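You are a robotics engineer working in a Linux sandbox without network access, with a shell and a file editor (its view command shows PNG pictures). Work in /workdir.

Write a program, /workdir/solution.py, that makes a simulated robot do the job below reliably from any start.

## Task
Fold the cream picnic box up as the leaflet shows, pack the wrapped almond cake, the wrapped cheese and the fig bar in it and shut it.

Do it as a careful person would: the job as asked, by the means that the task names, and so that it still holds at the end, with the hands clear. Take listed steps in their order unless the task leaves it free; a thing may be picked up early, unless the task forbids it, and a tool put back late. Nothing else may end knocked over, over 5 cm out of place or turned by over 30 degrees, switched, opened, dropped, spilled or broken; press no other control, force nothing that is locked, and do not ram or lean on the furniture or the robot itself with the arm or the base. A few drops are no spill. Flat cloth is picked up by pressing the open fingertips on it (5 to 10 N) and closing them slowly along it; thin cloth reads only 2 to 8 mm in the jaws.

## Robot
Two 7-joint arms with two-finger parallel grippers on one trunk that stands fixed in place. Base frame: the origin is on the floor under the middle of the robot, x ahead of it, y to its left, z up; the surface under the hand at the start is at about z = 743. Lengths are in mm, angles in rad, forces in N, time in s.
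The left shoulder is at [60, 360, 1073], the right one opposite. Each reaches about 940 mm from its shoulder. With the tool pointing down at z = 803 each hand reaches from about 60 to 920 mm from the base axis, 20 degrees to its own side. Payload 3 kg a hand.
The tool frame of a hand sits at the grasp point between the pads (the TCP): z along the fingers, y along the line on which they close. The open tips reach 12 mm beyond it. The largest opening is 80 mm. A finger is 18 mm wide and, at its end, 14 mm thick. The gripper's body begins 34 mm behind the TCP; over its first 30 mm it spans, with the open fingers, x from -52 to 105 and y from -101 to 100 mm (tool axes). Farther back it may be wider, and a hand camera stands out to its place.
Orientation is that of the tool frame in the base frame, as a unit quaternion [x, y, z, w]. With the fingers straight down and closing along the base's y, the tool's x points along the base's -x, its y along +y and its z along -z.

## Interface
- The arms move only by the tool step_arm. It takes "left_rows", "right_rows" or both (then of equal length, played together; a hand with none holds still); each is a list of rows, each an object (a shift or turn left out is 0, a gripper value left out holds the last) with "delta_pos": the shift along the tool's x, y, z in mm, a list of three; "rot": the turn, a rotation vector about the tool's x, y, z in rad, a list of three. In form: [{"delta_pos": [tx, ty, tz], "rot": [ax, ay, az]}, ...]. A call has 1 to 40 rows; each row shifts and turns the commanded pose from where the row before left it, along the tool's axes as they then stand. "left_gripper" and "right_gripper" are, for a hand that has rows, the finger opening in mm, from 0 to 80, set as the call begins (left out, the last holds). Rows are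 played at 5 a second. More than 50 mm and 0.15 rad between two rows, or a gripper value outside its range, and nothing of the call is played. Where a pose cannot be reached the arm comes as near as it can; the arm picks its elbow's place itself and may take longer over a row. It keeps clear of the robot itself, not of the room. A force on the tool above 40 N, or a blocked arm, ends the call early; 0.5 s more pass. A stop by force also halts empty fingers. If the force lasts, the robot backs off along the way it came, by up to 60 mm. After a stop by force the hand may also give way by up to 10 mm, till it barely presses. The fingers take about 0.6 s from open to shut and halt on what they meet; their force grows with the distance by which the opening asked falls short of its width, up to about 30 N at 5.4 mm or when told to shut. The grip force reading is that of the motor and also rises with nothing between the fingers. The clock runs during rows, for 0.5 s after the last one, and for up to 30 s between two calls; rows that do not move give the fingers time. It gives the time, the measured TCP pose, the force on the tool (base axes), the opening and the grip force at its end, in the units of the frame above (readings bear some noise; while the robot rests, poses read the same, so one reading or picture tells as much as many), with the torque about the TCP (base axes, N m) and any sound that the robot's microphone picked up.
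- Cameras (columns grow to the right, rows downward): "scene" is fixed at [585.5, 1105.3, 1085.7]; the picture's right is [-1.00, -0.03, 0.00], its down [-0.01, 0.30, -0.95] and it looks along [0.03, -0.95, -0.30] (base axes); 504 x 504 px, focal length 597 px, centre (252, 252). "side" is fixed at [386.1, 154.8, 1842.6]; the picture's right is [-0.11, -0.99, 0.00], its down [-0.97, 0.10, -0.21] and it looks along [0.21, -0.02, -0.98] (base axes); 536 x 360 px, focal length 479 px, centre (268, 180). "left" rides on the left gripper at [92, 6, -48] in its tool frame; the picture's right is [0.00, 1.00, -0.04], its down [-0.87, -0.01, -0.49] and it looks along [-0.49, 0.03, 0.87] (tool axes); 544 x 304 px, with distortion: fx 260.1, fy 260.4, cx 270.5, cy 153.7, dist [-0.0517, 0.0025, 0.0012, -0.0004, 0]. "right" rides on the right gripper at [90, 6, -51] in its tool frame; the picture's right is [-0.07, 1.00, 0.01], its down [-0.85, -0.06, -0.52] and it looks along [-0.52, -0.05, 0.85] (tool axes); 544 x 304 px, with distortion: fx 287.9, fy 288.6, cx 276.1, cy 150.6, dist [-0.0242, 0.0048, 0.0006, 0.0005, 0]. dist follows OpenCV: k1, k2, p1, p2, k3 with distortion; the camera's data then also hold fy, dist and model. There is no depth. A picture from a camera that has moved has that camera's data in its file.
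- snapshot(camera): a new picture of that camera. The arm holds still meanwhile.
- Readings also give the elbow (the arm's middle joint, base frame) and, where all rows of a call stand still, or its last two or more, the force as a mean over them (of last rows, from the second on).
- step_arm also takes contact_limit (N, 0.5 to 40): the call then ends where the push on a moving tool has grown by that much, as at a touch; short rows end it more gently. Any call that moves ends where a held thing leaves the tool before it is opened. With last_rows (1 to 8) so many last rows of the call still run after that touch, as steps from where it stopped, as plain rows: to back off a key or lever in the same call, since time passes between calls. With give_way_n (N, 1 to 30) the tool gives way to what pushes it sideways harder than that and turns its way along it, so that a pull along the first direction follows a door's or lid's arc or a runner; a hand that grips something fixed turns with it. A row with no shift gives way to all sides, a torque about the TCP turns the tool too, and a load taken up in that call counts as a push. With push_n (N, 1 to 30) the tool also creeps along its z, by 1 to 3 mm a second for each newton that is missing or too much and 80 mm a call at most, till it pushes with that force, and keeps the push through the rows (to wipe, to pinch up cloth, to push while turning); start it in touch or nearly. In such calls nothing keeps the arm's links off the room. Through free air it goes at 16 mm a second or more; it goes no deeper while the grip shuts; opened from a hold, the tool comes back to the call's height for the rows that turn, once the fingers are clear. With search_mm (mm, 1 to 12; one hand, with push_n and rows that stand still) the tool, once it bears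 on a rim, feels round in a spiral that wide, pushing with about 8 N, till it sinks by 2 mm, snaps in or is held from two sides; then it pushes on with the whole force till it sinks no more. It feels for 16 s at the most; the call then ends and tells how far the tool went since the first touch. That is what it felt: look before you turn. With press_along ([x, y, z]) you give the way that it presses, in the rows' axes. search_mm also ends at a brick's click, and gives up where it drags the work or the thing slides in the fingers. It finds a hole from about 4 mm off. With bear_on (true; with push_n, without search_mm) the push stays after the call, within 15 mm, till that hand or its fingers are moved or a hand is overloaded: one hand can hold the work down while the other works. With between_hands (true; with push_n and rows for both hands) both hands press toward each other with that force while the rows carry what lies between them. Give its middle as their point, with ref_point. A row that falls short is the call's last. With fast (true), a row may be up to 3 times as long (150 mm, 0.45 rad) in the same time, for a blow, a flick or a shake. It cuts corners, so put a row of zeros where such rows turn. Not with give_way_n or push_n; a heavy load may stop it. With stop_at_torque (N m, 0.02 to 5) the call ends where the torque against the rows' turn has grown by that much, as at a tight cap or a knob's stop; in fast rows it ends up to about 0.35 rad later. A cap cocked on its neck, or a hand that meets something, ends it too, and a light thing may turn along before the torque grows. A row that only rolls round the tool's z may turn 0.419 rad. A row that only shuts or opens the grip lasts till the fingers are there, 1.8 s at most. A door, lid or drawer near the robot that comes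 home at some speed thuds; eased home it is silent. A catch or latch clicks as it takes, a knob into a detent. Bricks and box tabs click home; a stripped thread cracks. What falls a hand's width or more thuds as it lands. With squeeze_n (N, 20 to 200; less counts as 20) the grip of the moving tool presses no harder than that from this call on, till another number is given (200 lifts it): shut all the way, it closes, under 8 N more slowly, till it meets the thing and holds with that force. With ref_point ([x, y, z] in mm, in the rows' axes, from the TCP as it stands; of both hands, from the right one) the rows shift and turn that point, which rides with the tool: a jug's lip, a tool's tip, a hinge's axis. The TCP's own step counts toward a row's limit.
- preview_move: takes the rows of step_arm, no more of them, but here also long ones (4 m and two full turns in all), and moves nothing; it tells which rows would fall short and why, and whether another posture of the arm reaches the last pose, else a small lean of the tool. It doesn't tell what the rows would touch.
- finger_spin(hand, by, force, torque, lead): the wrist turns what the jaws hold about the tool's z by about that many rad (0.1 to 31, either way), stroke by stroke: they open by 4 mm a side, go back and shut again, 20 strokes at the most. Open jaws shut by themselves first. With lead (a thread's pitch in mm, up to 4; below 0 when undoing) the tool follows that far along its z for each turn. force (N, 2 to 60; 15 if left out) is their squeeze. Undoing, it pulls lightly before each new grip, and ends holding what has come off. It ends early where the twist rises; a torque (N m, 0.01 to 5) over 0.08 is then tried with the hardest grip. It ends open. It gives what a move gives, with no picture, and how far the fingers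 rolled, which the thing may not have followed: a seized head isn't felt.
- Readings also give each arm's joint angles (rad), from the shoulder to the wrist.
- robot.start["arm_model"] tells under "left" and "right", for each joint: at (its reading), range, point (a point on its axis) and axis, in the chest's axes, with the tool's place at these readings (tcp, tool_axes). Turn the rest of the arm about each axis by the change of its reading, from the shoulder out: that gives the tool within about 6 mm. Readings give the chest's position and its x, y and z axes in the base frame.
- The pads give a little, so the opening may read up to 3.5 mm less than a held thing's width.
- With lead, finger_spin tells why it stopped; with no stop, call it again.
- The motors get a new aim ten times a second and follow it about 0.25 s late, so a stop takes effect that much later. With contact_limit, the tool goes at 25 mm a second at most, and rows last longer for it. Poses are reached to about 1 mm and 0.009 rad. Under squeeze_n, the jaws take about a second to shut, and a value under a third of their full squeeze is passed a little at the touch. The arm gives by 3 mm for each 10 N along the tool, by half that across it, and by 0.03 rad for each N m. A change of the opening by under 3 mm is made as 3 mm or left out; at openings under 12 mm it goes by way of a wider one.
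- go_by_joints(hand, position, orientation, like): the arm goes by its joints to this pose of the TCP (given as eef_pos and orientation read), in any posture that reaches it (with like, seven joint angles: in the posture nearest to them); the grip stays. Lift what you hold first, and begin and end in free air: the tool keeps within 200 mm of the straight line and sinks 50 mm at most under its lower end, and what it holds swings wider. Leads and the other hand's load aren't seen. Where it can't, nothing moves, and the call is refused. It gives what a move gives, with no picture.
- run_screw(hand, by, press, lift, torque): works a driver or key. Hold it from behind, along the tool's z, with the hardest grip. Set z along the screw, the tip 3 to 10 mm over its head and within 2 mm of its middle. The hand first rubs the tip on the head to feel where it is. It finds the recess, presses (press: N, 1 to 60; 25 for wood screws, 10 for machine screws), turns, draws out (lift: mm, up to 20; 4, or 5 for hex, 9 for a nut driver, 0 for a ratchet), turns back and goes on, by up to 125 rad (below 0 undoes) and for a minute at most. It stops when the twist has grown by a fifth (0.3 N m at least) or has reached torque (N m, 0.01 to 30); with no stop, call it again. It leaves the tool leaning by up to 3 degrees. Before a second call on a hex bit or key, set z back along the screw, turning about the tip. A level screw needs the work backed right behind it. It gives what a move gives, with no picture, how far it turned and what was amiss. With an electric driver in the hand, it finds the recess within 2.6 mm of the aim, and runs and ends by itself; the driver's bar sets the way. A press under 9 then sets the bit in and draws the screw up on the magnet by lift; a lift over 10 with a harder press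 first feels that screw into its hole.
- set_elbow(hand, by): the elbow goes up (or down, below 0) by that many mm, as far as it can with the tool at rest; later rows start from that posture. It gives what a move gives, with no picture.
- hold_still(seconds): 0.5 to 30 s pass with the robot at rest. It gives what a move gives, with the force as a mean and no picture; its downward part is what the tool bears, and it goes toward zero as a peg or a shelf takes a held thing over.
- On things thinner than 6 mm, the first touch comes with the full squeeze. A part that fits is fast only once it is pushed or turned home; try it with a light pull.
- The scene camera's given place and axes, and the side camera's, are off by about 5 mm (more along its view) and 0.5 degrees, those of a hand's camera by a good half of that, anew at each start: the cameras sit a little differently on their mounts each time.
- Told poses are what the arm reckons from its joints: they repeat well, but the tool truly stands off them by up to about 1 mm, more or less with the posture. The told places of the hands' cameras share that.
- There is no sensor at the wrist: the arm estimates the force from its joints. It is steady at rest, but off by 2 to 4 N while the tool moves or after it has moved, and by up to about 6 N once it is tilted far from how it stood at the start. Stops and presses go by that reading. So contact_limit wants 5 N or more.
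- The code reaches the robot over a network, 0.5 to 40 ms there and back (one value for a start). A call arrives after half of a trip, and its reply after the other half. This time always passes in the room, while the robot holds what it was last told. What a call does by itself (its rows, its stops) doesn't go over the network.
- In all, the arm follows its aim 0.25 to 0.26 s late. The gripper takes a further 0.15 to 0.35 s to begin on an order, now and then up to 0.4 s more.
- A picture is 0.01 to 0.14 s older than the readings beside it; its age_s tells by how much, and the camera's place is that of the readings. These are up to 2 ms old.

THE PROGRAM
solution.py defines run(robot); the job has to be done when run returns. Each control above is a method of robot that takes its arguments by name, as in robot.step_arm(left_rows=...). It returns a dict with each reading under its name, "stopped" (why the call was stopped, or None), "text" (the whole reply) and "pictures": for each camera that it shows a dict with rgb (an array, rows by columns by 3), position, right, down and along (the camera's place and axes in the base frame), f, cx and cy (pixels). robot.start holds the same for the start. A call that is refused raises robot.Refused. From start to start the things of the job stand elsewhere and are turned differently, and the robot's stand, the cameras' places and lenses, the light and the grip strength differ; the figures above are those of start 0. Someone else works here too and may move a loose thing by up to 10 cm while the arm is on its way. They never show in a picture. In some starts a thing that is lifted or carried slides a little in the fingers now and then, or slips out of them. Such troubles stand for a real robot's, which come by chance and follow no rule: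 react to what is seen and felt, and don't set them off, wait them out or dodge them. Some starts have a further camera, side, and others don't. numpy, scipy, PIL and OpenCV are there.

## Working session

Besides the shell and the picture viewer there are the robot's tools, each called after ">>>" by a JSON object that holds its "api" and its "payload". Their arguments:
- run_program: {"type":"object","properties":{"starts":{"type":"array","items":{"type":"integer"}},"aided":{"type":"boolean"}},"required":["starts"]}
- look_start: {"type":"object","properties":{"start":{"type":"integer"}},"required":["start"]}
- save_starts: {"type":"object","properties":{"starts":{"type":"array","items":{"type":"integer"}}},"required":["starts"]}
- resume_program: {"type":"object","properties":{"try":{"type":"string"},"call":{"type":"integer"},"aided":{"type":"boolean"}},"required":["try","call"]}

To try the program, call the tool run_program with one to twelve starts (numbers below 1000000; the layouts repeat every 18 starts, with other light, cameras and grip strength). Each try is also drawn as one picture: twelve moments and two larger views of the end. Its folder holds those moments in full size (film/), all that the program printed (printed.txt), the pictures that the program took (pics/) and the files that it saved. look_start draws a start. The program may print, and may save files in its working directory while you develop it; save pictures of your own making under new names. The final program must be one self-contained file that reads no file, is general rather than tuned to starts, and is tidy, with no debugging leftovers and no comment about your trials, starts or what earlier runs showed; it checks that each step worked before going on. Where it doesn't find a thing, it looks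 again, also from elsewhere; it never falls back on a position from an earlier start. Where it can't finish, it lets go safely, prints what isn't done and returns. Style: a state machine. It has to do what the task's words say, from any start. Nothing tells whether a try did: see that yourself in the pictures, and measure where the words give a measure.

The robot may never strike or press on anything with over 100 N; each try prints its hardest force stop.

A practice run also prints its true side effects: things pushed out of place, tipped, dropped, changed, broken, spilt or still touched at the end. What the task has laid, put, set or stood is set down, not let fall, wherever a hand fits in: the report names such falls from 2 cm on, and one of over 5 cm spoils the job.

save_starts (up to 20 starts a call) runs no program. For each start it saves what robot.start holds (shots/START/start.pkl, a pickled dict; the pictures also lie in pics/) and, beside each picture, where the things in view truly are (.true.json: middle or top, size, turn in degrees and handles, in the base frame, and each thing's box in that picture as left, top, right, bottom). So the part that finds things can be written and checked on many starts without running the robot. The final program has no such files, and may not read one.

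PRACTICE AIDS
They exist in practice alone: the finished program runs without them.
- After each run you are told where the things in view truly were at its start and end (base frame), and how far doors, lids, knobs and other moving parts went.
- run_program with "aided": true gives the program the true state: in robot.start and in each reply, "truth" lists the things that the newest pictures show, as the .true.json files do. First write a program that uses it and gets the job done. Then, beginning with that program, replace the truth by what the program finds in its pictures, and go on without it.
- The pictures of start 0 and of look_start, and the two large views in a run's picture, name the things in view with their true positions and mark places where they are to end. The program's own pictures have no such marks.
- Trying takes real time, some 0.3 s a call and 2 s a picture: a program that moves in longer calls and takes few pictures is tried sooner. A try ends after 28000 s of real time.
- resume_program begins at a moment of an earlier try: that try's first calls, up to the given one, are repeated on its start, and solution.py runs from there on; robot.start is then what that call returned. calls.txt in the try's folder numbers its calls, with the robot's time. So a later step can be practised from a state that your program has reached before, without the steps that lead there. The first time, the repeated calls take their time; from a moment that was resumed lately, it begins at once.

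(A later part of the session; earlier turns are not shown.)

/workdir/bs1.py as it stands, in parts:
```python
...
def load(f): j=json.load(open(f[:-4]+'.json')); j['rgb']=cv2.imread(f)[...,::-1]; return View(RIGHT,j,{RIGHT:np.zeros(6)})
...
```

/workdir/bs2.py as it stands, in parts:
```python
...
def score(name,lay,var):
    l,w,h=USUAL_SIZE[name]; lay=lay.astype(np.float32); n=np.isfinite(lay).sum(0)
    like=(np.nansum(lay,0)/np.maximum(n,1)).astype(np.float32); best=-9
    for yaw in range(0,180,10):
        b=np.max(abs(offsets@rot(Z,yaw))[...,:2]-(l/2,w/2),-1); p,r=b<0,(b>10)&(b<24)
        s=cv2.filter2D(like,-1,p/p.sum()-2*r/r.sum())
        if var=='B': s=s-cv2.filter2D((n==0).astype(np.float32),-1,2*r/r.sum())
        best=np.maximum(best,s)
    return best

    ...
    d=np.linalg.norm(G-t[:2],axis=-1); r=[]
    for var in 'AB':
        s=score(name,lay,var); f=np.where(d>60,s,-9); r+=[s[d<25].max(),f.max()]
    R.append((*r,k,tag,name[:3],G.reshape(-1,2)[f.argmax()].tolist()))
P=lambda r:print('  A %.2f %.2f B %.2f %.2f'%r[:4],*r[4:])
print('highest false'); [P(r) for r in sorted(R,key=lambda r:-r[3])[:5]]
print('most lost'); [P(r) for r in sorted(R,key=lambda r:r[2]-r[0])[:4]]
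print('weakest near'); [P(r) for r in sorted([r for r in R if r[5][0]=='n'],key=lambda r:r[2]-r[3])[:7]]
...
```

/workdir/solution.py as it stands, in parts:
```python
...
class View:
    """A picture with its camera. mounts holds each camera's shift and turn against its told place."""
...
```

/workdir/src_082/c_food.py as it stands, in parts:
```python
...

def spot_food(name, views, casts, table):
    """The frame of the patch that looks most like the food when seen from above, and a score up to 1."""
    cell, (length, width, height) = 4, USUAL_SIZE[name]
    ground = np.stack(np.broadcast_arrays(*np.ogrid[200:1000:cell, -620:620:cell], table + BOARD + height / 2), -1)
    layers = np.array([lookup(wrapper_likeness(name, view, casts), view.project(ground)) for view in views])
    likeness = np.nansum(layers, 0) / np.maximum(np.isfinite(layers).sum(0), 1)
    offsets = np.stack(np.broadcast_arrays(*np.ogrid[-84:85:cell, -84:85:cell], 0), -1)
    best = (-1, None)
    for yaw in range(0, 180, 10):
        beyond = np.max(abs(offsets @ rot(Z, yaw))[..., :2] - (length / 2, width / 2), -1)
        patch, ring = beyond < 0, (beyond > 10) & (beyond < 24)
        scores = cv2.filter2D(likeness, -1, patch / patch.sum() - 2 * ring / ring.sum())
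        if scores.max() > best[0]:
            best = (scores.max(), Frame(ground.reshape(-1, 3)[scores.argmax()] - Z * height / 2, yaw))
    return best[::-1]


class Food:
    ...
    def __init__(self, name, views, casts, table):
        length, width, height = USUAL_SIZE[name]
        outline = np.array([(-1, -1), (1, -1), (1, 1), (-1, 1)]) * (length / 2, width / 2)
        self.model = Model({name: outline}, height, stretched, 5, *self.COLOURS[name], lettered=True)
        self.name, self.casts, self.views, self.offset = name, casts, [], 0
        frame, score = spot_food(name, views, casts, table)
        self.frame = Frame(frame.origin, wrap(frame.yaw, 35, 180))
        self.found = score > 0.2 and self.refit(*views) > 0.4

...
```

```bash
cd /workdir && python3 - <<'E'
s=open('bs2.py').read()
s=s.replace("        best=np.maximum(best,s)","""        if var in 'CD':
            top=np.where(n>0,np.nan_to_num(lay).max(0),1).astype(np.float32)
            mid=like if var=='C' or len(lay)!=3 or TAG[0]!='n' else np.nan_to_num(lay).mean(0)
            s=cv2.filter2D(mid,-1,p/p.sum())-cv2.filter2D(top if var=='C' else np.where(n>0,like,1).astype(np.float32),-1,2*r/r.sum())
        best=np.maximum(best,s)""").replace("for var in 'AB':","TAG=tag\n    for var in 'CD':").replace("'  A %.2f %.2f B","'  C %.2f %.2f D")
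s=s.replace("print('most lost'); [P(r) for r in sorted(R,key=lambda r:r[2]-r[0])[:4]]","print('highest false C'); [P(r) for r in sorted(R,key=lambda r:-r[1])[:4]]; print('weakest near C'); [P(r) for r in sorted([r for r in R if r[5][0]=='n'],key=lambda r:r[0])[1:5]]")
open('bs3.py','w').write(s)
E
python3 bs3.py
```

```text
highest false
  C 0.97 0.40 D 0.97 0.40 3017 far1 alm [984, -480]
  C 0.67 0.34 D 0.67 0.34 9005 far1 fig [536, -416]
  C 0.51 0.33 D 0.51 0.33 7205 far1 fig [536, -416]
  C 0.51 0.32 D 0.51 0.32 3023 far1 fig [640, -212]
  C 0.50 0.32 D 0.50 0.32 7208 far1 fig [596, -196]
highest false C
  C 0.71 0.49 D 0.71 0.17 9016 near4 che [604, -352]
  C 0.71 0.48 D 0.72 0.16 9016 near3 che [600, -352]
  C 0.71 0.48 D 0.71 0.17 9016 near5 che [600, -348]
  C 0.71 0.47 D 0.72 0.18 9016 near2 che [604, -352]
weakest near C
  C 0.44 0.09 D 0.52 0.09 7002 near0 alm [588, -144]
  C 0.48 0.06 D 0.58 0.19 7211 near2 fig [440, -200]
  C 0.55 0.00 D 0.55 0.00 7002 near1 che [768, -124]
  C 0.56 0.01 D 0.62 0.11 7215 near0 alm [600, -120]
weakest near
  C 0.00 0.00 D 0.00 0.00 7205 near3 che [436, -292]
  C 0.65 0.18 D 0.65 0.26 3013 near2 fig [724, -240]
  C 0.62 0.13 D 0.62 0.23 7213 near3 fig [644, -276]
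  C 0.65 0.20 D 0.68 0.29 7214 near2 fig [608, -192]
  C 0.48 0.06 D 0.58 0.19 7211 near2 fig [440, -200]
  C 0.62 0.12 D 0.62 0.21 7002 near2 fig [684, -112]
  C 0.67 0.18 D 0.67 0.25 4009 near2 fig [648, -272]
weakest far4
  C 0.74 0.19 D 0.74 0.28 7204 far4 fig [484, -140]
  C 0.68 0.22 D 0.68 0.22 9016 far4 che [264, -108]
  C 0.72 0.24 D 0.72 0.24 7204 far4 alm [988, 44]
  C 0.78 0.18 D 0.78 0.25 7006 far4 fig [488, -148]
  C 0.74 0.15 D 0.74 0.21 9016 far4 fig [552, -100]
```

```bash
cd /workdir && python3 - <<'E'
p='src/c_food.py'; s=open(p).read()
def sub(a,b):
    global s
    assert s.count(a)==1,a; s=s.replace(a,b)
sub('''def spot_food(name, views, casts, table):
    """The frame of the patch that looks most like the food when seen from above, and a score up to 1."""
''','''def spot_food(name, views, casts, table, witnesses=1):
    """The frame of the patch that looks most like the food when seen from above, and a score up to 1.

    Larger things, such as the floor, may have a wrapper's colour. So a patch scores less if its surroundings are out
    of sight, or if fewer views than witnesses show it."""
''')
sub('''    likeness = np.nansum(layers, 0) / np.maximum(np.isfinite(layers).sum(0), 1)
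''','''    total, seen = np.nansum(layers, 0), np.isfinite(layers).sum(0)
    at_least, at_most = total / np.maximum(seen, witnesses), np.where(seen, total / np.maximum(seen, 1), 1)
''')
sub('''cv2.filter2D(likeness, -1, patch / patch.sum() - 2 * ring / ring.sum())''','''cv2.filter2D(at_least, -1, patch / patch.sum()) - 2 * cv2.filter2D(at_most, -1, ring / ring.sum())''')
sub('''        frame, score = spot_food(name, views, casts, table)
''','''        frame, score = spot_food(name, views, casts, table, witnesses=len(views))
''')
open(p,'w').write(s)
E
python3 mk.py final && cp solution.py final_088.py && awk 'length>120' solution.py | wc -l
cat > bs4.py <<'E'
import json,pickle,glob,numpy as np,cv2
import final_085 as O, final_088 as N
D=pickle.load(open('bs.pkl','rb')); n=0; bad={'old':[], 'new':[]}
for o in D:
    for gi,g in enumerate(o['near'][:4]):
      for tag,M in (('old',O),('new',N)):
        V=[]
        for f in g: j=json.load(open(f[:-4]+'.json')); j['rgb']=cv2.imread(f)[...,::-1]; V.append(M.View('right',j,{'right':np.zeros(6)}))
        aim=V[0].position+230*V[0].axes[:,2]
        for name,t in o['true'].items():
            if np.linalg.norm((aim-t)[:2])>(115 if gi==0 else 25): continue
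            fr,sc=M.spot_food(name,V,{'right':o['cast']},o['table'],**({'witnesses':3} if M is N else {})); n+=M is N
            e=np.linalg.norm((fr.origin-t)[:2])
            if e>15 or sc<0.3: bad[tag].append((o['k'],gi,name[:3],round(e),round(sc,2)))
print(n); print(*[f'{k}: {v}' for k,v in bad.items()],sep='\n')
W=[]
for d in glob.glob('runs/06[59]_*')+glob.glob('runs/07[68]_*'):
    try: T=pickle.load(open(d+'/trace.pkl','rb'))
    except Exception: continue
    W+=[(int(e['text'][1:]),e['state']) for e in T if e['kind']=='text' and e['text'][0]=='w']
    k=0
    for e in T:
        if e['kind']=='state': k=0
        if e['kind']=='text' and e['text'][0]=='w': W.append((int(e['text'][1:]),e['state']+str(k))); k+=1
for s in ('pick_food0','pick_food1','pick_food2','place_food0','place_food1'): w=sorted(x for x,t in W if t==s); print(s,len(w),w[:10],w[len(w)//2])
E
python3 bs4.py
```

```text
1490 lines
0
220
old: [(7010, 0, 'alm', 404, np.float64(0.67)), (7205, 3, 'che', 470, np.float64(0.0)), (9016, 1, 'che', 204, np.float64(0.8)), (9016, 2, 'che', 204, np.float64(0.81)), (9016, 3, 'che', 206, np.float64(0.8))]
new: [(7205, 3, 'che', 176, np.float64(0.0))]
pick_food0 87 [-11, -4, 0, 0, 0, 20, 51, 57, 59, 61] 78
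pick_food1 81 [64, 70, 71, 71, 75, 75, 76, 76, 76, 77] 88
pick_food2 81 [66, 68, 71, 71, 71, 71, 72, 75, 75, 77] 91
place_food0 81 [70, 71, 71, 72, 72, 72, 73, 73, 74, 74] 93
place_food1 81 [49, 53, 54, 54, 55, 58, 59, 63, 65, 68] 97
```

>>> {"api": "run_program", "payload": {"starts": [9016,18007,18009,18011,18012,18014,18015,18016,18018,18021,18023,18026]}}

```text
start 9016: the program ran to its end; ended at 917 s after 595 calls; force stops 0; side effects: none; picture: runs/088_start9016/film.png
truly, at the start (base frame, mm): cream picnic box middle [630.0, 238.0, 744.0], turned -27.0 degrees; wrapped almond cake middle [569.0, -249.0, 764.0], turned -129.0 degrees; cream picnic box inside top [630.0, 240.0, 745.0], turned -27.0 degrees; wrapped cheese middle [597.0, -168.0, 762.0], turned -15.0 degrees; fig bar middle [611.0, -111.0, 762.0], turned 174.0 degrees; picnic serving board middle [597.0, -168.0, 748.0], turned 165.0 degrees; cream picnic box front wall middle [573.0, 124.0, 744.0], turned to -0.0 degrees (shut 90.0, open 0.0); cream picnic box left side middle [520.0, 293.0, 744.0], turned to 0.0 degrees (shut 90.0, open 0.0); cream picnic box wall top middle [560.0, 98.0, 744.0], turned to -0.0 degrees (shut 90.0, open 0.0); cream picnic box left front ear middle [464.0, 179.0, 744.0], turned to -0.0 degrees (shut 90.0, open 0.0); cream picnic box inner wall middle [547.0, 73.0, 744.0], turned to 0.0 degrees (shut 90.0, open 0.0); cream picnic box right side middle [739.0, 183.0, 744.0], turned to 0.0 degrees (shut 90.0, open 0.0); cream picnic box right front ear middle [682.0, 69.0, 744.0], turned to -0.0 degrees (shut 90.0, open 0.0); cream picnic box back wall middle [687.0, 352.0, 744.0], turned to -0.0 degrees (shut 90.0, open 0.0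); cream picnic box left back ear middle [577.0, 406.0, 744.0], turned to 0.0 degrees (shut 90.0, open 0.0); cream picnic box right back ear middle [795.0, 297.0, 744.0], turned to 0.0 degrees (shut 90.0, open 0.0)
truly, at the end (base frame, mm): cream picnic box middle [573.0, 148.0, 744.0], turned 32.0 degrees; wrapped almond cake middle [527.0, 154.0, 756.0], turned -58.0 degrees; cream picnic box inside top [572.0, 150.0, 745.0], turned 32.0 degrees; wrapped cheese middle [588.0, 194.0, 754.0], turned 123.0 degrees; cream picnic box wall top middle [626.0, 65.0, 796.0], turned to 78.9 degrees (shut 90.0, open 0.0); cream picnic box front wall middle [627.0, 62.0, 769.0], turned to 89.6 degrees (shut 90.0, open 0.0); cream picnic box inner wall middle [624.0, 68.0, 771.0], turned to 100.2 degrees (shut 90.0, open 0.0); cream picnic box back wall middle [517.0, 235.0, 769.0], turned to 87.6 degrees (shut 90.0, open 0.0); cream picnic box lid flap middle [621.0, 72.0, 772.0], turned to 86.8 degrees (shut 90.0, open 0.0); cream picnic box left front ear middle [569.0, 29.0, 770.0], turned to 89.6 degrees (shut 90.0, open 0.0); cream picnic box right back ear middle [577.0, 268.0, 770.0], turned to 89.8 degrees (shut 90.0, open 0.0); cream picnic box left back ear middle [462.0, 194.0, 770.0], turned to 89.7 degrees (shut 90.0, open 0.0); cream picnic box lid middle [569.0, 154.0, 794.0], turned to 93.0 degrees (shut 90.0, open 0.0); picnic serving board middle [597.0, -168.0, 748.0], turned 165.0 degrees; cream picnic box right lid wing middle [648.0, 201.0, 774.0], turned to 89.7 degrees (shut 90.0, open 0.0); cream picnic box left lid wing middle [492.0, 102.0, 774.0], turned to 88.3 degrees (shut 90.0, open 0.0)
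truly, parts that move: cream picnic box front wall turns from 90 (shut) to 0 (open) degrees: -0 at the start, -0.9 to 90.5 on the way, 89.6 at the end; cream picnic box left side turns from 90 (shut) to 0 (open) degrees: 0 at the start, 0 to 131.5 on the way, 89.3 at the end; cream picnic box wall top turns from 90 (shut) to 0 (open) degrees: -0 at the start, -0 to 97 on the way, 78.9 at the end; cream picnic box left front ear turns from 90 (shut) to 0 (open) degrees: -0 at the start, -0.1 to 126.4 on the way, 89.6 at the end; cream picnic box inner wall turns from 90 (shut) to 0 (open) degrees: 0 at the start, 0 to 117.6 on the way, 100.2 at the end; cream picnic box right side turns from 90 (shut) to 0 (open) degrees: 0 at the start, 0 to 134.3 on the way, 89.3 at the end; cream picnic box right front ear turns from 90 (shut) to 0 (open) degrees: -0 at the start, -0.3 to 126.3 on the way, 89.6 at the end; cream picnic box back wall turns from 90 (shut) to 0 (open) degrees: -0 at the start, -2.9 to 90.6 on the way, 87.6 at the end

start 18007: the program ran to its end; ended at 897 s after 575 calls; force stops 0; side effects: none; picture: runs/088_start18007/film.png
truly, at the start (base frame, mm): cream picnic box middle [533.0, 279.0, 743.0], turned 11.0 degrees; wrapped almond cake middle [710.0, -35.0, 762.0], turned -173.0 degrees; cream picnic box inside top [532.0, 281.0, 744.0], turned 11.0 degrees; wrapped cheese middle [749.0, -134.0, 761.0], turned -37.0 degrees; fig bar middle [773.0, -204.0, 761.0], turned 40.0 degrees; picnic serving board middle [756.0, -118.0, 747.0], turned 29.0 degrees; cream picnic box left side middle [413.0, 257.0, 743.0], turned to 0.0 degrees (shut 90.0, open 0.0); cream picnic box front wall middle [556.0, 154.0,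 743.0], turned to -0.0 degrees (shut 90.0, open 0.0); cream picnic box left front ear middle [436.0, 132.0, 743.0], turned to -0.0 degrees (shut 90.0, open 0.0); cream picnic box wall top middle [561.0, 126.0, 743.0], turned to -0.0 degrees (shut 90.0, open 0.0); cream picnic box inner wall middle [566.0, 98.0, 743.0], turned to 0.0 degrees (shut 90.0, open 0.0); cream picnic box back wall middle [509.0, 404.0, 743.0], turned to -0.0 degrees (shut 90.0, open 0.0); cream picnic box right side middle [653.0, 301.0, 743.0], turned to 0.0 degrees (shut 90.0, open 0.0); cream picnic box left back ear middle [390.0, 381.0, 743.0], turned to 0.0 degrees (shut 90.0, open 0.0); cream picnic box right front ear middle [676.0, 176.0, 743.0], turned to -0.0 degrees (shut 90.0, open 0.0); cream picnic box right back ear middle [629.0, 426.0, 743.0], turned to 0.0 degrees (shut 90.0, open 0.0)
truly, at the end (base frame, mm): cream picnic box middle [578.0, 144.0, 743.0], turned 33.0 degrees; wrapped almond cake middle [532.0, 149.0, 755.0], turned -57.0 degrees; wrapped cheese middle [594.0, 189.0, 754.0], turned 123.0 degrees; fig bar middle [623.0, 114.0, 753.0], turned 33.0 degrees; cream picnic box wall top middle [632.0, 62.0, 794.0], turned to 80.7 degrees (shut 90.0, open 0.0); cream picnic box back wall middle [522.0, 230.0, 768.0], turned to 87.6 degrees (shut 90.0, open 0.0); cream picnic box front wall middle [634.0, 59.0, 768.0], turned to 89.5 degrees (shut 90.0, open 0.0); cream picnic box inner wall middle [630.0, 65.0, 770.0], turned to 98.4 degrees (shut 90.0, open 0.0); cream picnic box lid flap middle [627.0, 69.0, 771.0], turned to 86.8 degrees (shut 90.0, open 0.0); cream picnic box left back ear middle [467.0, 190.0, 769.0], turned to 89.7 degrees (shut 90.0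, open 0.0); cream picnic box left front ear middle [575.0, 25.0, 769.0], turned to 89.6 degrees (shut 90.0, open 0.0); cream picnic box right back ear middle [582.0, 264.0, 769.0], turned to 89.6 degrees (shut 90.0, open 0.0); cream picnic box right front ear middle [689.0, 99.0, 769.0], turned to 89.6 degrees (shut 90.0, open 0.0); cream picnic box lid middle [574.0, 150.0, 793.0], turned to 92.9 degrees (shut 90.0, open 0.0); picnic serving board middle [756.0, -118.0, 747.0], turned 29.0 degrees; cream picnic box left lid wing middle [499.0, 97.0, 773.0], turned to 89.7 degrees (shut 90.0, open 0.0)
truly, parts that move: cream picnic box left side turns from 90 (shut) to 0 (open) degrees: 0 at the start, 0 to 131.5 on the way, 89.3 at the end; cream picnic box front wall turns from 90 (shut) to 0 (open) degrees: -0 at the start, -0 to 90.5 on the way, 89.5 at the end; cream picnic box left front ear turns from 90 (shut) to 0 (open) degrees: -0 at the start, -0.1 to 127.4 on the way, 89.6 at the end; cream picnic box wall top turns from 90 (shut) to 0 (open) degrees: -0 at the start, -0 to 97.5 on the way, 80.7 at the end; cream picnic box inner wall turns from 90 (shut) to 0 (open) degrees: 0 at the start, 0 to 110 on the way, 98.4 at the end; cream picnic box back wall turns from 90 (shut) to 0 (open) degrees: -0 at the start, -1.5 to 90.6 on the way, 87.6 at the end; cream picnic box right side turns from 90 (shut) to 0 (open) degrees: 0 at the start, 0 to 133.6 on the way, 89.3 at the end; cream picnic box left back ear turns from 90 (shut) to 0 (open) degrees: 0 at the start, 0 to 161 on the way, 89.7 at the end
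The almond cake has been moved.

start 18009: the program ran to its end; ended at 900 s after 558 calls; force stops 0; side effects: none; picture: runs/088_start18009/film.png
truly, at the start (base frame, mm): cream picnic box middle [612.0, 226.0, 740.0], turned -3.0 degrees; wrapped almond cake middle [647.0, -68.0, 759.0], turned -86.0 degrees; cream picnic box inside top [612.0, 228.0, 741.0], turned -3.0 degrees; wrapped cheese middle [621.0, -148.0, 759.0], turned 172.0 degrees; fig bar middle [568.0, -217.0, 758.0], turned -17.0 degrees; cream picnic box left side middle [490.0, 233.0, 740.0], turned to 0.0 degrees (shut 90.0, open 0.0); picnic serving board middle [615.0, -138.0, 744.0], turned -24.0 degrees; cream picnic box left front ear middle [483.0, 106.0, 740.0], turned to -0.0 degrees (shut 90.0, open 0.0); cream picnic box front wall middle [605.0, 99.0, 740.0], turned to -0.0 degrees (shut 90.0, open 0.0); cream picnic box wall top middle [603.0, 70.0, 740.0], turned to -0.0 degrees (shut 90.0, open 0.0); cream picnic box left back ear middle [498.0, 360.0, 740.0], turned to 0.0 degrees (shut 90.0, open 0.0); cream picnic box inner wall middle [602.0, 42.0, 740.0], turned to 0.0 degrees (shut 90.0, open 0.0); cream picnic box back wall middle [619.0, 353.0, 740.0], turned to -0.0 degrees (shut 90.0, open 0.0); cream picnic box right side middle [734.0, 219.0, 740.0], turned to 0.0 degrees (shut 90.0, open 0.0); cream picnic box right front ear middle [727.0, 92.0, 740.0], turned to -0.0 degrees (shut 90.0, open 0.0); cream picnic box right back ear middle [741.0, 346.0, 740.0], turned to 0.0 degrees (shut 90.0, open 0.0)
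truly, at the end (base frame, mm): cream picnic box middle [576.0, 149.0, 740.0], turned 33.0 degrees; wrapped almond cake middle [531.0, 156.0, 751.0], turned -57.0 degrees; cream picnic box inside top [575.0, 150.0, 741.0], turned 33.0 degrees; wrapped cheese middle [592.0, 195.0, 751.0], turned -57.0 degrees; fig bar middle [620.0, 120.0, 749.0], turned 33.0 degrees; cream picnic box wall top middle [629.0, 66.0, 792.0], turned to 78.6 degrees (shut 90.0, open 0.0); cream picnic box front wall middle [631.0, 63.0, 765.0], turned to 89.6 degrees (shut 90.0, open 0.0); cream picnic box back wall middle [520.0, 235.0, 765.0], turned to 87.6 degrees (shut 90.0, open 0.0); cream picnic box inner wall middle [627.0, 69.0, 767.0], turned to 100.4 degrees (shut 90.0, open 0.0); cream picnic box lid flap middle [624.0, 73.0, 768.0], turned to 86.9 degrees (shut 90.0, open 0.0); cream picnic box left front ear middle [572.0, 30.0, 766.0], turned to 89.6 degrees (shut 90.0, open 0.0); cream picnic box left back ear middle [465.0, 195.0, 766.0], turned to 89.7 degrees (shut 90.0, open 0.0); cream picnic box right back ear middle [580.0, 269.0, 766.0], turned to 89.7 degrees (shut 90.0, open 0.0); cream picnic box right front ear middle [686.0, 103.0, 766.0], turned to 89.6 degrees (shut 90.0, open 0.0); picnic serving board middle [615.0, -138.0, 744.0], turned -24.0 degrees; cream picnic box lid middle [572.0, 155.0, 790.0], turned to 92.9 degrees (shut 90.0, open 0.0)
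truly, parts that move: cream picnic box left side turns from 90 (shut) to 0 (open) degrees: 0 at the start, 0 to 134.1 on the way, 89.3 at the end; cream picnic box left front ear turns from 90 (shut) to 0 (open) degrees: -0 at the start, -0 to 129.1 on the way, 89.6 at the end; cream picnic box front wall turns from 90 (shut) to 0 (open) degrees: -0 at the start, -0 to 90.6 on the way, 89.6 at the end; cream picnic box wall top turns from 90 (shut) to 0 (open) degrees: -0 at the start, -0 to 97.7 on the way, 78.6 at the end; cream picnic box left back ear turns from 90 (shut) to 0 (open) degrees: 0 at the start, 0 to 158.9 on the way, 89.7 at the end; cream picnic box inner wall turns from 90 (shut) to 0 (open) degrees: 0 at the start, 0 to 120.3 on the way, 100.4 at the end; cream picnic box back wall turns from 90 (shut) to 0 (open) degrees: -0 at the start, -1.5 to 90.5 on the way, 87.6 at the end; cream picnic box right side turns from 90 (shut) to 0 (open) degrees: 0 at the start, 0 to 133.4 on the way, 89.3 at the end
crease_sides: the card has slipped from between the hands

start 18011: the program ran to its end; ended at 940 s after 626 calls; force stops 0; side effects: none; picture: runs/088_start18011/film.png
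truly, at the start (base frame, mm): cream picnic box middle [653.0, 129.0, 746.0], turned -4.0 degrees; wrapped almond cake middle [628.0, -186.0, 766.0], turned 3.0 degrees; cream picnic box inside top [653.0, 131.0, 748.0], turned -4.0 degrees; wrapped cheese middle [541.0, -159.0, 765.0], turned 78.0 degrees; fig bar middle [461.0, -142.0, 764.0], turned 71.0 degrees; cream picnic box back wall middle [661.0, 256.0, 746.0], turned to -0.0 degrees (shut 90.0, open 0.0); cream picnic box left back ear middle [539.0, 263.0, 746.0], turned to 0.0 degrees (shut 90.0, open 0.0); cream picnic box right back ear middle [783.0, 248.0, 746.0], turned to 0.0 degrees (shut 90.0, open 0.0); cream picnic box left side middle [531.0, 137.0, 746.0], turned to 0.0 degrees (shut 90.0, open 0.0); cream picnic box right side middle [775.0, 121.0, 746.0], turned to 0.0 degrees (shut 90.0, open 0.0); cream picnic box lid middle [668.0, 378.0, 746.0], turned to 0.0 degrees (shut 90.0, open 0.0); cream picnic box front wall middle [645.0, 2.0, 746.0], turned to -0.0 degrees (shut 90.0, open 0.0); cream picnic box left lid wing middle [557.0, 388.0, 746.0], turned to 0.0 degrees (shut 90.0, open 0.0); cream picnic box right lid wing middle [781.0, 374.0, 746.0], turned to 0.0 degrees (shut 90.0, open 0.0); picnic serving board middle [565.0, -167.0, 750.0], turned -103.0 degrees; cream picnic box wall top middle [643.0, -27.0, 746.0], turned to -0.0 degrees (shut 90.0, open 0.0)
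truly, at the end (base frame, mm): cream picnic box middle [576.0, 149.0, 746.0], turned 33.0 degrees; wrapped almond cake middle [531.0, 157.0, 758.0], turned 123.0 degrees; wrapped cheese middle [592.0, 196.0, 757.0], turned 123.0 degrees; fig bar middle [621.0, 120.0, 756.0], turned 33.0 degrees; cream picnic box wall top middle [630.0, 66.0, 798.0], turned to 79.5 degrees (shut 90.0, open 0.0); cream picnic box back wall middle [521.0, 235.0, 772.0], turned to 87.6 degrees (shut 90.0, open 0.0); cream picnic box front wall middle [631.0, 63.0, 772.0], turned to 89.5 degrees (shut 90.0, open 0.0); cream picnic box inner wall middle [628.0, 69.0, 773.0], turned to 99.6 degrees (shut 90.0, open 0.0); cream picnic box lid flap middle [625.0, 73.0, 774.0], turned to 86.7 degrees (shut 90.0, open 0.0); cream picnic box right front ear middle [686.0, 103.0, 772.0], turned to 89.6 degrees (shut 90.0, open 0.0); cream picnic box left back ear middle [466.0, 195.0, 772.0], turned to 89.7 degrees (shut 90.0, open 0.0); cream picnic box left front ear middle [573.0, 30.0, 772.0], turned to 89.6 degrees (shut 90.0, open 0.0); cream picnic box lid middle [573.0, 155.0, 796.0], turned to 93.0 degrees (shut 90.0, open 0.0); cream picnic box right lid wing middle [651.0, 202.0, 776.0], turned to 91.0 degrees (shut 90.0, open 0.0); cream picnic box left lid wing middle [497.0, 102.0, 776.0], turned to 89.7 degrees (shut 90.0, open 0.0); cream picnic box right side middle [658.0, 201.0, 772.0], turned to 89.4 degrees (shut 90.0, open 0.0)
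truly, parts that move: cream picnic box back wall turns from 90 (shut) to 0 (open) degrees: -0 at the start, -0.9 to 90.5 on the way, 87.6 at the end; cream picnic box left back ear turns from 90 (shut) to 0 (open) degrees: 0 at the start, -0.4 to 158.6 on the way, 89.7 at the end; cream picnic box right back ear turns from 90 (shut) to 0 (open) degrees: 0 at the start, 0 to 161.6 on the way, 89.6 at the end; cream picnic box left side turns from 90 (shut) to 0 (open) degrees: 0 at the start, 0 to 134.5 on the way, 89.4 at the end; cream picnic box right side turns from 90 (shut) to 0 (open) degrees: 0 at the start, 0 to 133.4 on the way, 89.4 at the end; cream picnic box lid turns from 90 (shut) to 0 (open) degrees: 0 at the start, -5.5 to 93 on the way, 93 at the end; cream picnic box front wall turns from 90 (shut) to 0 (open) degrees: -0 at the start, -0.1 to 91 on the way, 89.5 at the end; cream picnic box left lid wing turns from 90 (shut) to 0 (open) degrees: 0 at the start, 0 to 156 on the way, 89.7 at the end
The almond cake has not come up.

start 18012: the program ran to its end; ended at 895 s after 559 calls; force stops 0; side effects: none; picture: runs/088_start18012/film.png
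truly, at the start (base frame, mm): cream picnic box middle [651.0, 251.0, 745.0], turned 10.0 degrees; wrapped almond cake middle [603.0, -173.0, 765.0], turned -34.0 degrees; cream picnic box inside top [651.0, 253.0, 747.0], turned 10.0 degrees; wrapped cheese middle [654.0, -97.0, 763.0], turned -88.0 degrees; fig bar middle [735.0, -69.0, 764.0], turned 129.0 degrees; picnic serving board middle [671.0, -119.0, 749.0], turned 133.0 degrees; cream picnic box left side middle [531.0, 231.0, 745.0], turned to 0.0 degrees (shut 90.0, open 0.0); cream picnic box left back ear middle [510.0, 356.0, 745.0], turned to 0.0 degrees (shut 90.0, open 0.0); cream picnic box left front ear middle [552.0, 105.0, 745.0], turned to -0.0 degrees (shut 90.0, open 0.0); cream picnic box inner wall middle [682.0, 69.0, 745.0], turned to 0.0 degrees (shut 90.0, open 0.0); cream picnic box back wall middle [630.0, 377.0, 745.0], turned to -0.0 degrees (shut 90.0, open 0.0); cream picnic box wall top middle [677.0, 97.0, 745.0], turned to -0.0 degrees (shut 90.0, open 0.0); cream picnic box front wall middle [672.0, 126.0, 745.0], turned to -0.0 degrees (shut 90.0, open 0.0); cream picnic box left lid wing middle [498.0, 482.0, 745.0], turned to 0.0 degrees (shut 90.0, open 0.0); cream picnic box right side middle [772.0, 271.0, 745.0], turned to 0.0 degrees (shut 90.0, open 0.0); cream picnic box lid middle [610.0, 497.0, 745.0], turned to 0.0 degrees (shut 90.0, open 0.0)
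truly, at the end (base frame, mm): cream picnic box middle [576.0, 149.0, 745.0], turned 32.0 degrees; wrapped almond cake middle [531.0, 156.0, 757.0], turned 122.0 degrees; cream picnic box inside top [575.0, 150.0, 747.0], turned 32.0 degrees; wrapped cheese middle [592.0, 195.0, 755.0], turned -58.0 degrees; fig bar middle [620.0, 119.0, 756.0], turned -148.0 degrees; cream picnic box wall top middle [627.0, 65.0, 797.0], turned to 78.6 degrees (shut 90.0, open 0.0); cream picnic box front wall middle [629.0, 62.0, 771.0], turned to 89.6 degrees (shut 90.0, open 0.0); cream picnic box inner wall middle [625.0, 68.0, 772.0], turned to 100.5 degrees (shut 90.0, open 0.0); cream picnic box back wall middle [521.0, 236.0, 771.0], turned to 87.6 degrees (shut 90.0, open 0.0); cream picnic box lid flap middle [623.0, 72.0, 773.0], turned to 86.7 degrees (shut 90.0, open 0.0); cream picnic box right front ear middle [685.0, 101.0, 771.0], turned to 89.6 degrees (shut 90.0, open 0.0); cream picnic box right back ear middle [582.0, 268.0, 771.0], turned to 89.7 degrees (shut 90.0, open 0.0); cream picnic box left front ear middle [570.0, 29.0, 771.0], turned to 89.6 degrees (shut 90.0, open 0.0); cream picnic box left back ear middle [466.0, 196.0, 771.0], turned to 89.7 degrees (shut 90.0, open 0.0); picnic serving board middle [671.0, -119.0, 749.0], turned 133.0 degrees; cream picnic box lid middle [572.0, 155.0, 795.0], turned to 93.1 degrees (shut 90.0, open 0.0)
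truly, parts that move: cream picnic box left side turns from 90 (shut) to 0 (open) degrees: 0 at the start, 0 to 132.9 on the way, 89.4 at the end; cream picnic box left back ear turns from 90 (shut) to 0 (open) degrees: 0 at the start, 0 to 157.9 on the way, 89.7 at the end; cream picnic box left front ear turns from 90 (shut) to 0 (open) degrees: -0 at the start, -0.1 to 124.4 on the way, 89.6 at the end; cream picnic box inner wall turns from 90 (shut) to 0 (open) degrees: 0 at the start, 0 to 119.6 on the way, 100.5 at the end; cream picnic box back wall turns from 90 (shut) to 0 (open) degrees: -0 at the start, -1.2 to 90.5 on the way, 87.6 at the end; cream picnic box wall top turns from 90 (shut) to 0 (open) degrees: -0 at the start, -0 to 97.4 on the way, 78.6 at the end; cream picnic box front wall turns from 90 (shut) to 0 (open) degrees: -0 at the start, -0.1 to 90.8 on the way, 89.6 at the end; cream picnic box left lid wing turns from 90 (shut) to 0 (open) degrees: 0 at the start, 0 to 155.4 on the way, 89.3 at the end
crease_sides: the card has slipped from between the hands

start 18014: the program ran to its end; ended at 827 s after 532 calls; force stops 0; side effects: none; picture: runs/088_start18014/film.png
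truly, at the start (base frame, mm): cream picnic box middle [536.0, 297.0, 741.0], turned 13.0 degrees; wrapped almond cake middle [739.0, -172.0, 761.0], turned -89.0 degrees; cream picnic box inside top [536.0, 299.0, 742.0], turned 13.0 degrees; wrapped cheese middle [652.0, -138.0, 760.0], turned -37.0 degrees; fig bar middle [570.0, -145.0, 758.0], turned -53.0 degrees; picnic serving board middle [644.0, -157.0, 745.0], turned -92.0 degrees; cream picnic box right side middle [655.0, 325.0, 741.0], turned to 0.0 degrees (shut 90.0, open 0.0); cream picnic box right front ear middle [684.0, 201.0, 741.0], turned to -0.0 degrees (shut 90.0, open 0.0); cream picnic box front wall middle [565.0, 173.0, 741.0], turned to -0.0 degrees (shut 90.0, open 0.0); picnic box leaflet middle [856.0, 258.0, 872.0], turned -96.0 degrees; cream picnic box wall top middle [571.0, 145.0, 741.0], turned to -0.0 degrees (shut 90.0, open 0.0); cream picnic box right back ear middle [626.0, 449.0, 741.0], turned to 0.0 degrees (shut 90.0, open 0.0); cream picnic box back wall middle [507.0, 421.0, 741.0], turned to -0.0 degrees (shut 90.0, open 0.0); cream picnic box inner wall middle [578.0, 118.0, 741.0], turned to 0.0 degrees (shut 90.0, open 0.0); cream picnic box left side middle [417.0, 270.0, 741.0], turned to 0.0 degrees (shut 90.0, open 0.0); cream picnic box left front ear middle [446.0, 146.0, 741.0], turned to -0.0 degrees (shut 90.0, open 0.0)
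truly, at the end (base frame, mm): cream picnic box middle [578.0, 146.0, 741.0], turned 32.0 degrees; wrapped almond cake middle [534.0, 152.0, 753.0], turned -58.0 degrees; wrapped cheese middle [595.0, 189.0, 752.0], turned 122.0 degrees; fig bar middle [624.0, 116.0, 750.0], turned 32.0 degrees; cream picnic box wall top middle [631.0, 63.0, 793.0], turned to 80.3 degrees (shut 90.0, open 0.0); cream picnic box back wall middle [523.0, 233.0, 767.0], turned to 87.6 degrees (shut 90.0, open 0.0); cream picnic box front wall middle [633.0, 60.0, 767.0], turned to 89.5 degrees (shut 90.0, open 0.0); cream picnic box inner wall middle [629.0, 66.0, 768.0], turned to 98.8 degrees (shut 90.0, open 0.0); cream picnic box lid flap middle [626.0, 70.0, 769.0], turned to 86.7 degrees (shut 90.0, open 0.0); cream picnic box left back ear middle [468.0, 193.0, 767.0], turned to 89.7 degrees (shut 90.0, open 0.0); cream picnic box right back ear middle [583.0, 266.0, 767.0], turned to 89.5 degrees (shut 90.0, open 0.0); cream picnic box left front ear middle [574.0, 27.0, 767.0], turned to 89.6 degrees (shut 90.0, open 0.0); cream picnic box lid middle [574.0, 152.0, 791.0], turned to 93.0 degrees (shut 90.0, open 0.0); picnic serving board middle [644.0, -157.0, 745.0], turned -92.0 degrees; cream picnic box left lid wing middle [498.0, 100.0, 771.0], turned to 89.3 degrees (shut 90.0, open 0.0); cream picnic box right lid wing middle [654.0, 198.0, 771.0], turned to 90.6 degrees (shut 90.0, open 0.0)
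truly, parts that move: cream picnic box right side turns from 90 (shut) to 0 (open) degrees: 0 at the start, 0 to 134.3 on the way, 89.3 at the end; cream picnic box right front ear turns from 90 (shut) to 0 (open) degrees: -0 at the start, -0.3 to 129.7 on the way, 89.6 at the end; cream picnic box front wall turns from 90 (shut) to 0 (open) degrees: -0 at the start, -0.5 to 91 on the way, 89.5 at the end; cream picnic box wall top turns from 90 (shut) to 0 (open) degrees: -0 at the start, -0 to 97.7 on the way, 80.3 at the end; cream picnic box right back ear turns from 90 (shut) to 0 (open) degrees: 0 at the start, -0.2 to 161.9 on the way, 89.5 at the end; cream picnic box back wall turns from 90 (shut) to 0 (open) degrees: -0 at the start, -1 to 90.6 on the way, 87.6 at the end; cream picnic box inner wall turns from 90 (shut) to 0 (open) degrees: 0 at the start, 0 to 109.8 on the way, 98.8 at the end; cream picnic box left side turns from 90 (shut) to 0 (open) degrees: 0 at the start, 0 to 134 on the way, 89.4 at the end

start 18015: the program ran to its end; ended at 900 s after 563 calls; force stops 0; side effects: none; picture: runs/088_start18015/film.png
truly, at the start (base frame, mm): cream picnic box middle [526.0, 209.0, 742.0], turned 16.0 degrees; wrapped almond cake middle [539.0, -115.0, 761.0], turned -19.0 degrees; cream picnic box inside top [525.0, 210.0, 743.0], turned 16.0 degrees; wrapped cheese middle [628.0, -108.0, 759.0], turned 72.0 degrees; fig bar middle [705.0, -109.0, 759.0], turned 117.0 degrees; picnic serving board middle [625.0, -125.0, 745.0], turned 83.0 degrees; cream picnic box left side middle [408.0, 175.0, 742.0], turned to 0.0 degrees (shut 90.0, open 0.0); cream picnic box back wall middle [491.0, 331.0, 742.0],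 turned to -0.0 degrees (shut 90.0, open 0.0); cream picnic box left back ear middle [373.0, 297.0, 742.0], turned to 0.0 degrees (shut 90.0, open 0.0); cream picnic box front wall middle [561.0, 86.0, 742.0], turned to -0.0 degrees (shut 90.0, open 0.0); cream picnic box left front ear middle [444.0, 52.0, 742.0], turned to -0.0 degrees (shut 90.0, open 0.0); cream picnic box right side middle [643.0, 242.0, 742.0], turned to 0.0 degrees (shut 90.0, open 0.0); cream picnic box wall top middle [569.0, 59.0, 742.0], turned to -0.0 degrees (shut 90.0, open 0.0); cream picnic box right back ear middle [608.0, 364.0, 742.0], turned to 0.0 degrees (shut 90.0, open 0.0); cream picnic box inner wall middle [577.0, 31.0, 742.0], turned to 0.0 degrees (shut 90.0, open 0.0); cream picnic box lid middle [457.0, 448.0, 742.0], turned to 0.0 degrees (shut 90.0, open 0.0)
truly, at the end (base frame, mm): cream picnic box middle [576.0, 145.0, 742.0], turned 32.0 degrees; wrapped almond cake middle [529.0, 153.0, 754.0], turned 122.0 degrees; cream picnic box inside top [575.0, 146.0, 743.0], turned 32.0 degrees; wrapped cheese middle [592.0, 191.0, 752.0], turned 122.0 degrees; fig bar middle [620.0, 115.0, 751.0], turned 32.0 degrees; cream picnic box wall top middle [629.0, 61.0, 793.0], turned to 81.1 degrees (shut 90.0, open 0.0); cream picnic box back wall middle [522.0, 232.0, 767.0], turned to 87.6 degrees (shut 90.0, open 0.0); cream picnic box front wall middle [631.0, 59.0, 767.0], turned to 89.5 degrees (shut 90.0, open 0.0); cream picnic box inner wall middle [627.0, 65.0, 769.0], turned to 98.0 degrees (shut 90.0, open 0.0); cream picnic box lid flap middle [624.0, 68.0, 768.0], turned to 86.5 degrees (shut 90.0, open 0.0); cream picnic box left front ear middle [572.0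, 26.0, 767.0], turned to 89.6 degrees (shut 90.0, open 0.0); cream picnic box right back ear middle [582.0, 264.0, 767.0], turned to 89.7 degrees (shut 90.0, open 0.0); cream picnic box left back ear middle [466.0, 192.0, 767.0], turned to 89.7 degrees (shut 90.0, open 0.0); cream picnic box right front ear middle [686.0, 97.0, 767.0], turned to 89.6 degrees (shut 90.0, open 0.0); picnic serving board middle [625.0, -125.0, 745.0], turned 83.0 degrees; cream picnic box lid middle [573.0, 151.0, 791.0], turned to 93.2 degrees (shut 90.0, open 0.0)
truly, parts that move: cream picnic box left side turns from 90 (shut) to 0 (open) degrees: 0 at the start, 0 to 131.5 on the way, 89.4 at the end; cream picnic box back wall turns from 90 (shut) to 0 (open) degrees: -0 at the start, -1.3 to 90.6 on the way, 87.6 at the end; cream picnic box left back ear turns from 90 (shut) to 0 (open) degrees: 0 at the start, 0 to 162.3 on the way, 89.7 at the end; cream picnic box front wall turns from 90 (shut) to 0 (open) degrees: -0 at the start, -1.1 to 91.1 on the way, 89.5 at the end; cream picnic box left front ear turns from 90 (shut) to 0 (open) degrees: -0 at the start, -0.1 to 124.7 on the way, 89.6 at the end; cream picnic box right side turns from 90 (shut) to 0 (open) degrees: 0 at the start, 0 to 134.6 on the way, 89.4 at the end; cream picnic box wall top turns from 90 (shut) to 0 (open) degrees: -0 at the start, -0 to 98 on the way, 81.1 at the end; cream picnic box right back ear turns from 90 (shut) to 0 (open) degrees: 0 at the start, -0.5 to 161.1 on the way, 89.7 at the end

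start 18016: the program ran to its end; ended at 901 s after 582 calls; force stops 0; side effects: none; picture: runs/088_start18016/film.png
truly, at the start (base frame, mm): cream picnic box middle [630.0, 238.0, 744.0], turned -27.0 degrees; wrapped almond cake middle [569.0, -249.0, 764.0], turned -129.0 degrees; cream picnic box inside top [630.0, 240.0, 745.0], turned -27.0 degrees; wrapped cheese middle [597.0, -168.0, 762.0], turned -15.0 degrees; fig bar middle [611.0, -111.0, 762.0], turned 174.0 degrees; cream picnic box left front ear middle [464.0, 179.0, 744.0], turned to -0.0 degrees (shut 90.0, open 0.0); cream picnic box front wall middle [573.0, 124.0, 744.0], turned to -0.0 degrees (shut 90.0, open 0.0); cream picnic box left side middle [520.0, 293.0, 744.0], turned to 0.0 degrees (shut 90.0, open 0.0); cream picnic box wall top middle [560.0, 98.0, 744.0], turned to -0.0 degrees (shut 90.0, open 0.0); cream picnic box inner wall middle [547.0, 73.0, 744.0], turned to 0.0 degrees (shut 90.0, open 0.0); picnic serving board middle [597.0, -168.0, 748.0], turned 165.0 degrees; cream picnic box right front ear middle [682.0, 69.0, 744.0], turned to -0.0 degrees (shut 90.0, open 0.0); cream picnic box right side middle [739.0, 183.0, 744.0], turned to 0.0 degrees (shut 90.0, open 0.0); cream picnic box left back ear middle [577.0, 406.0, 744.0], turned to 0.0 degrees (shut 90.0, open 0.0); cream picnic box back wall middle [687.0, 352.0, 744.0], turned to -0.0 degrees (shut 90.0, open 0.0); cream picnic box right back ear middle [795.0, 297.0, 744.0], turned to 0.0 degrees (shut 90.0, open 0.0)
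truly, at the end (base frame, mm): cream picnic box middle [576.0, 143.0, 744.0], turned 31.0 degrees; wrapped almond cake middle [532.0, 149.0, 756.0], turned -59.0 degrees; wrapped cheese middle [593.0, 187.0, 754.0], turned 121.0 degrees; fig bar middle [619.0, 111.0, 753.0], turned -149.0 degrees; cream picnic box wall top middle [627.0, 58.0, 796.0], turned to 77.9 degrees (shut 90.0, open 0.0); cream picnic box back wall middle [523.0, 231.0, 769.0], turned to 87.6 degrees (shut 90.0, open 0.0); cream picnic box front wall middle [629.0, 56.0, 769.0], turned to 89.6 degrees (shut 90.0, open 0.0); cream picnic box inner wall middle [625.0, 62.0, 771.0], turned to 101.1 degrees (shut 90.0, open 0.0); cream picnic box lid flap middle [623.0, 65.0, 772.0], turned to 86.9 degrees (shut 90.0, open 0.0); cream picnic box left back ear middle [467.0, 192.0, 770.0], turned to 89.7 degrees (shut 90.0, open 0.0); cream picnic box right back ear middle [584.0, 262.0, 770.0], turned to 89.7 degrees (shut 90.0, open 0.0); cream picnic box left front ear middle [569.0, 24.0, 770.0], turned to 89.6 degrees (shut 90.0, open 0.0); cream picnic box lid middle [573.0, 149.0, 794.0], turned to 92.9 degrees (shut 90.0, open 0.0); cream picnic box left lid wing middle [495.0, 98.0, 774.0], turned to 89.0 degrees (shut 90.0, open 0.0); cream picnic box right lid wing middle [653.0, 194.0, 774.0], turned to 89.4 degrees (shut 90.0, open 0.0); picnic serving board middle [597.0, -168.0, 748.0], turned 165.0 degrees
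truly, parts that move: cream picnic box left front ear turns from 90 (shut) to 0 (open) degrees: -0 at the start, -0.3 to 128.5 on the way, 89.6 at the end; cream picnic box front wall turns from 90 (shut) to 0 (open) degrees: -0 at the start, -0.1 to 90.5 on the way, 89.6 at the end; cream picnic box left side turns from 90 (shut) to 0 (open) degrees: 0 at the start, 0 to 134.4 on the way, 89.3 at the end; cream picnic box wall top turns from 90 (shut) to 0 (open) degrees: -0 at the start, -0 to 97 on the way, 77.9 at the end; cream picnic box inner wall turns from 90 (shut) to 0 (open) degrees: 0 at the start, 0 to 118.9 on the way, 101.1 at the end; cream picnic box right front ear turns from 90 (shut) to 0 (open) degrees: -0 at the start, -0.2 to 128.9 on the way, 89.6 at the end; cream picnic box right side turns from 90 (shut) to 0 (open) degrees: 0 at the start, 0 to 134.2 on the way, 89.3 at the end; cream picnic box left back ear turns from 90 (shut) to 0 (open) degrees: 0 at the start, -0.2 to 157 on the way, 89.7 at the end

start 18018: the program ran to its end; ended at 257 s after 133 calls; force stops 0; side effects: none; picture: runs/088_start18018/film.png
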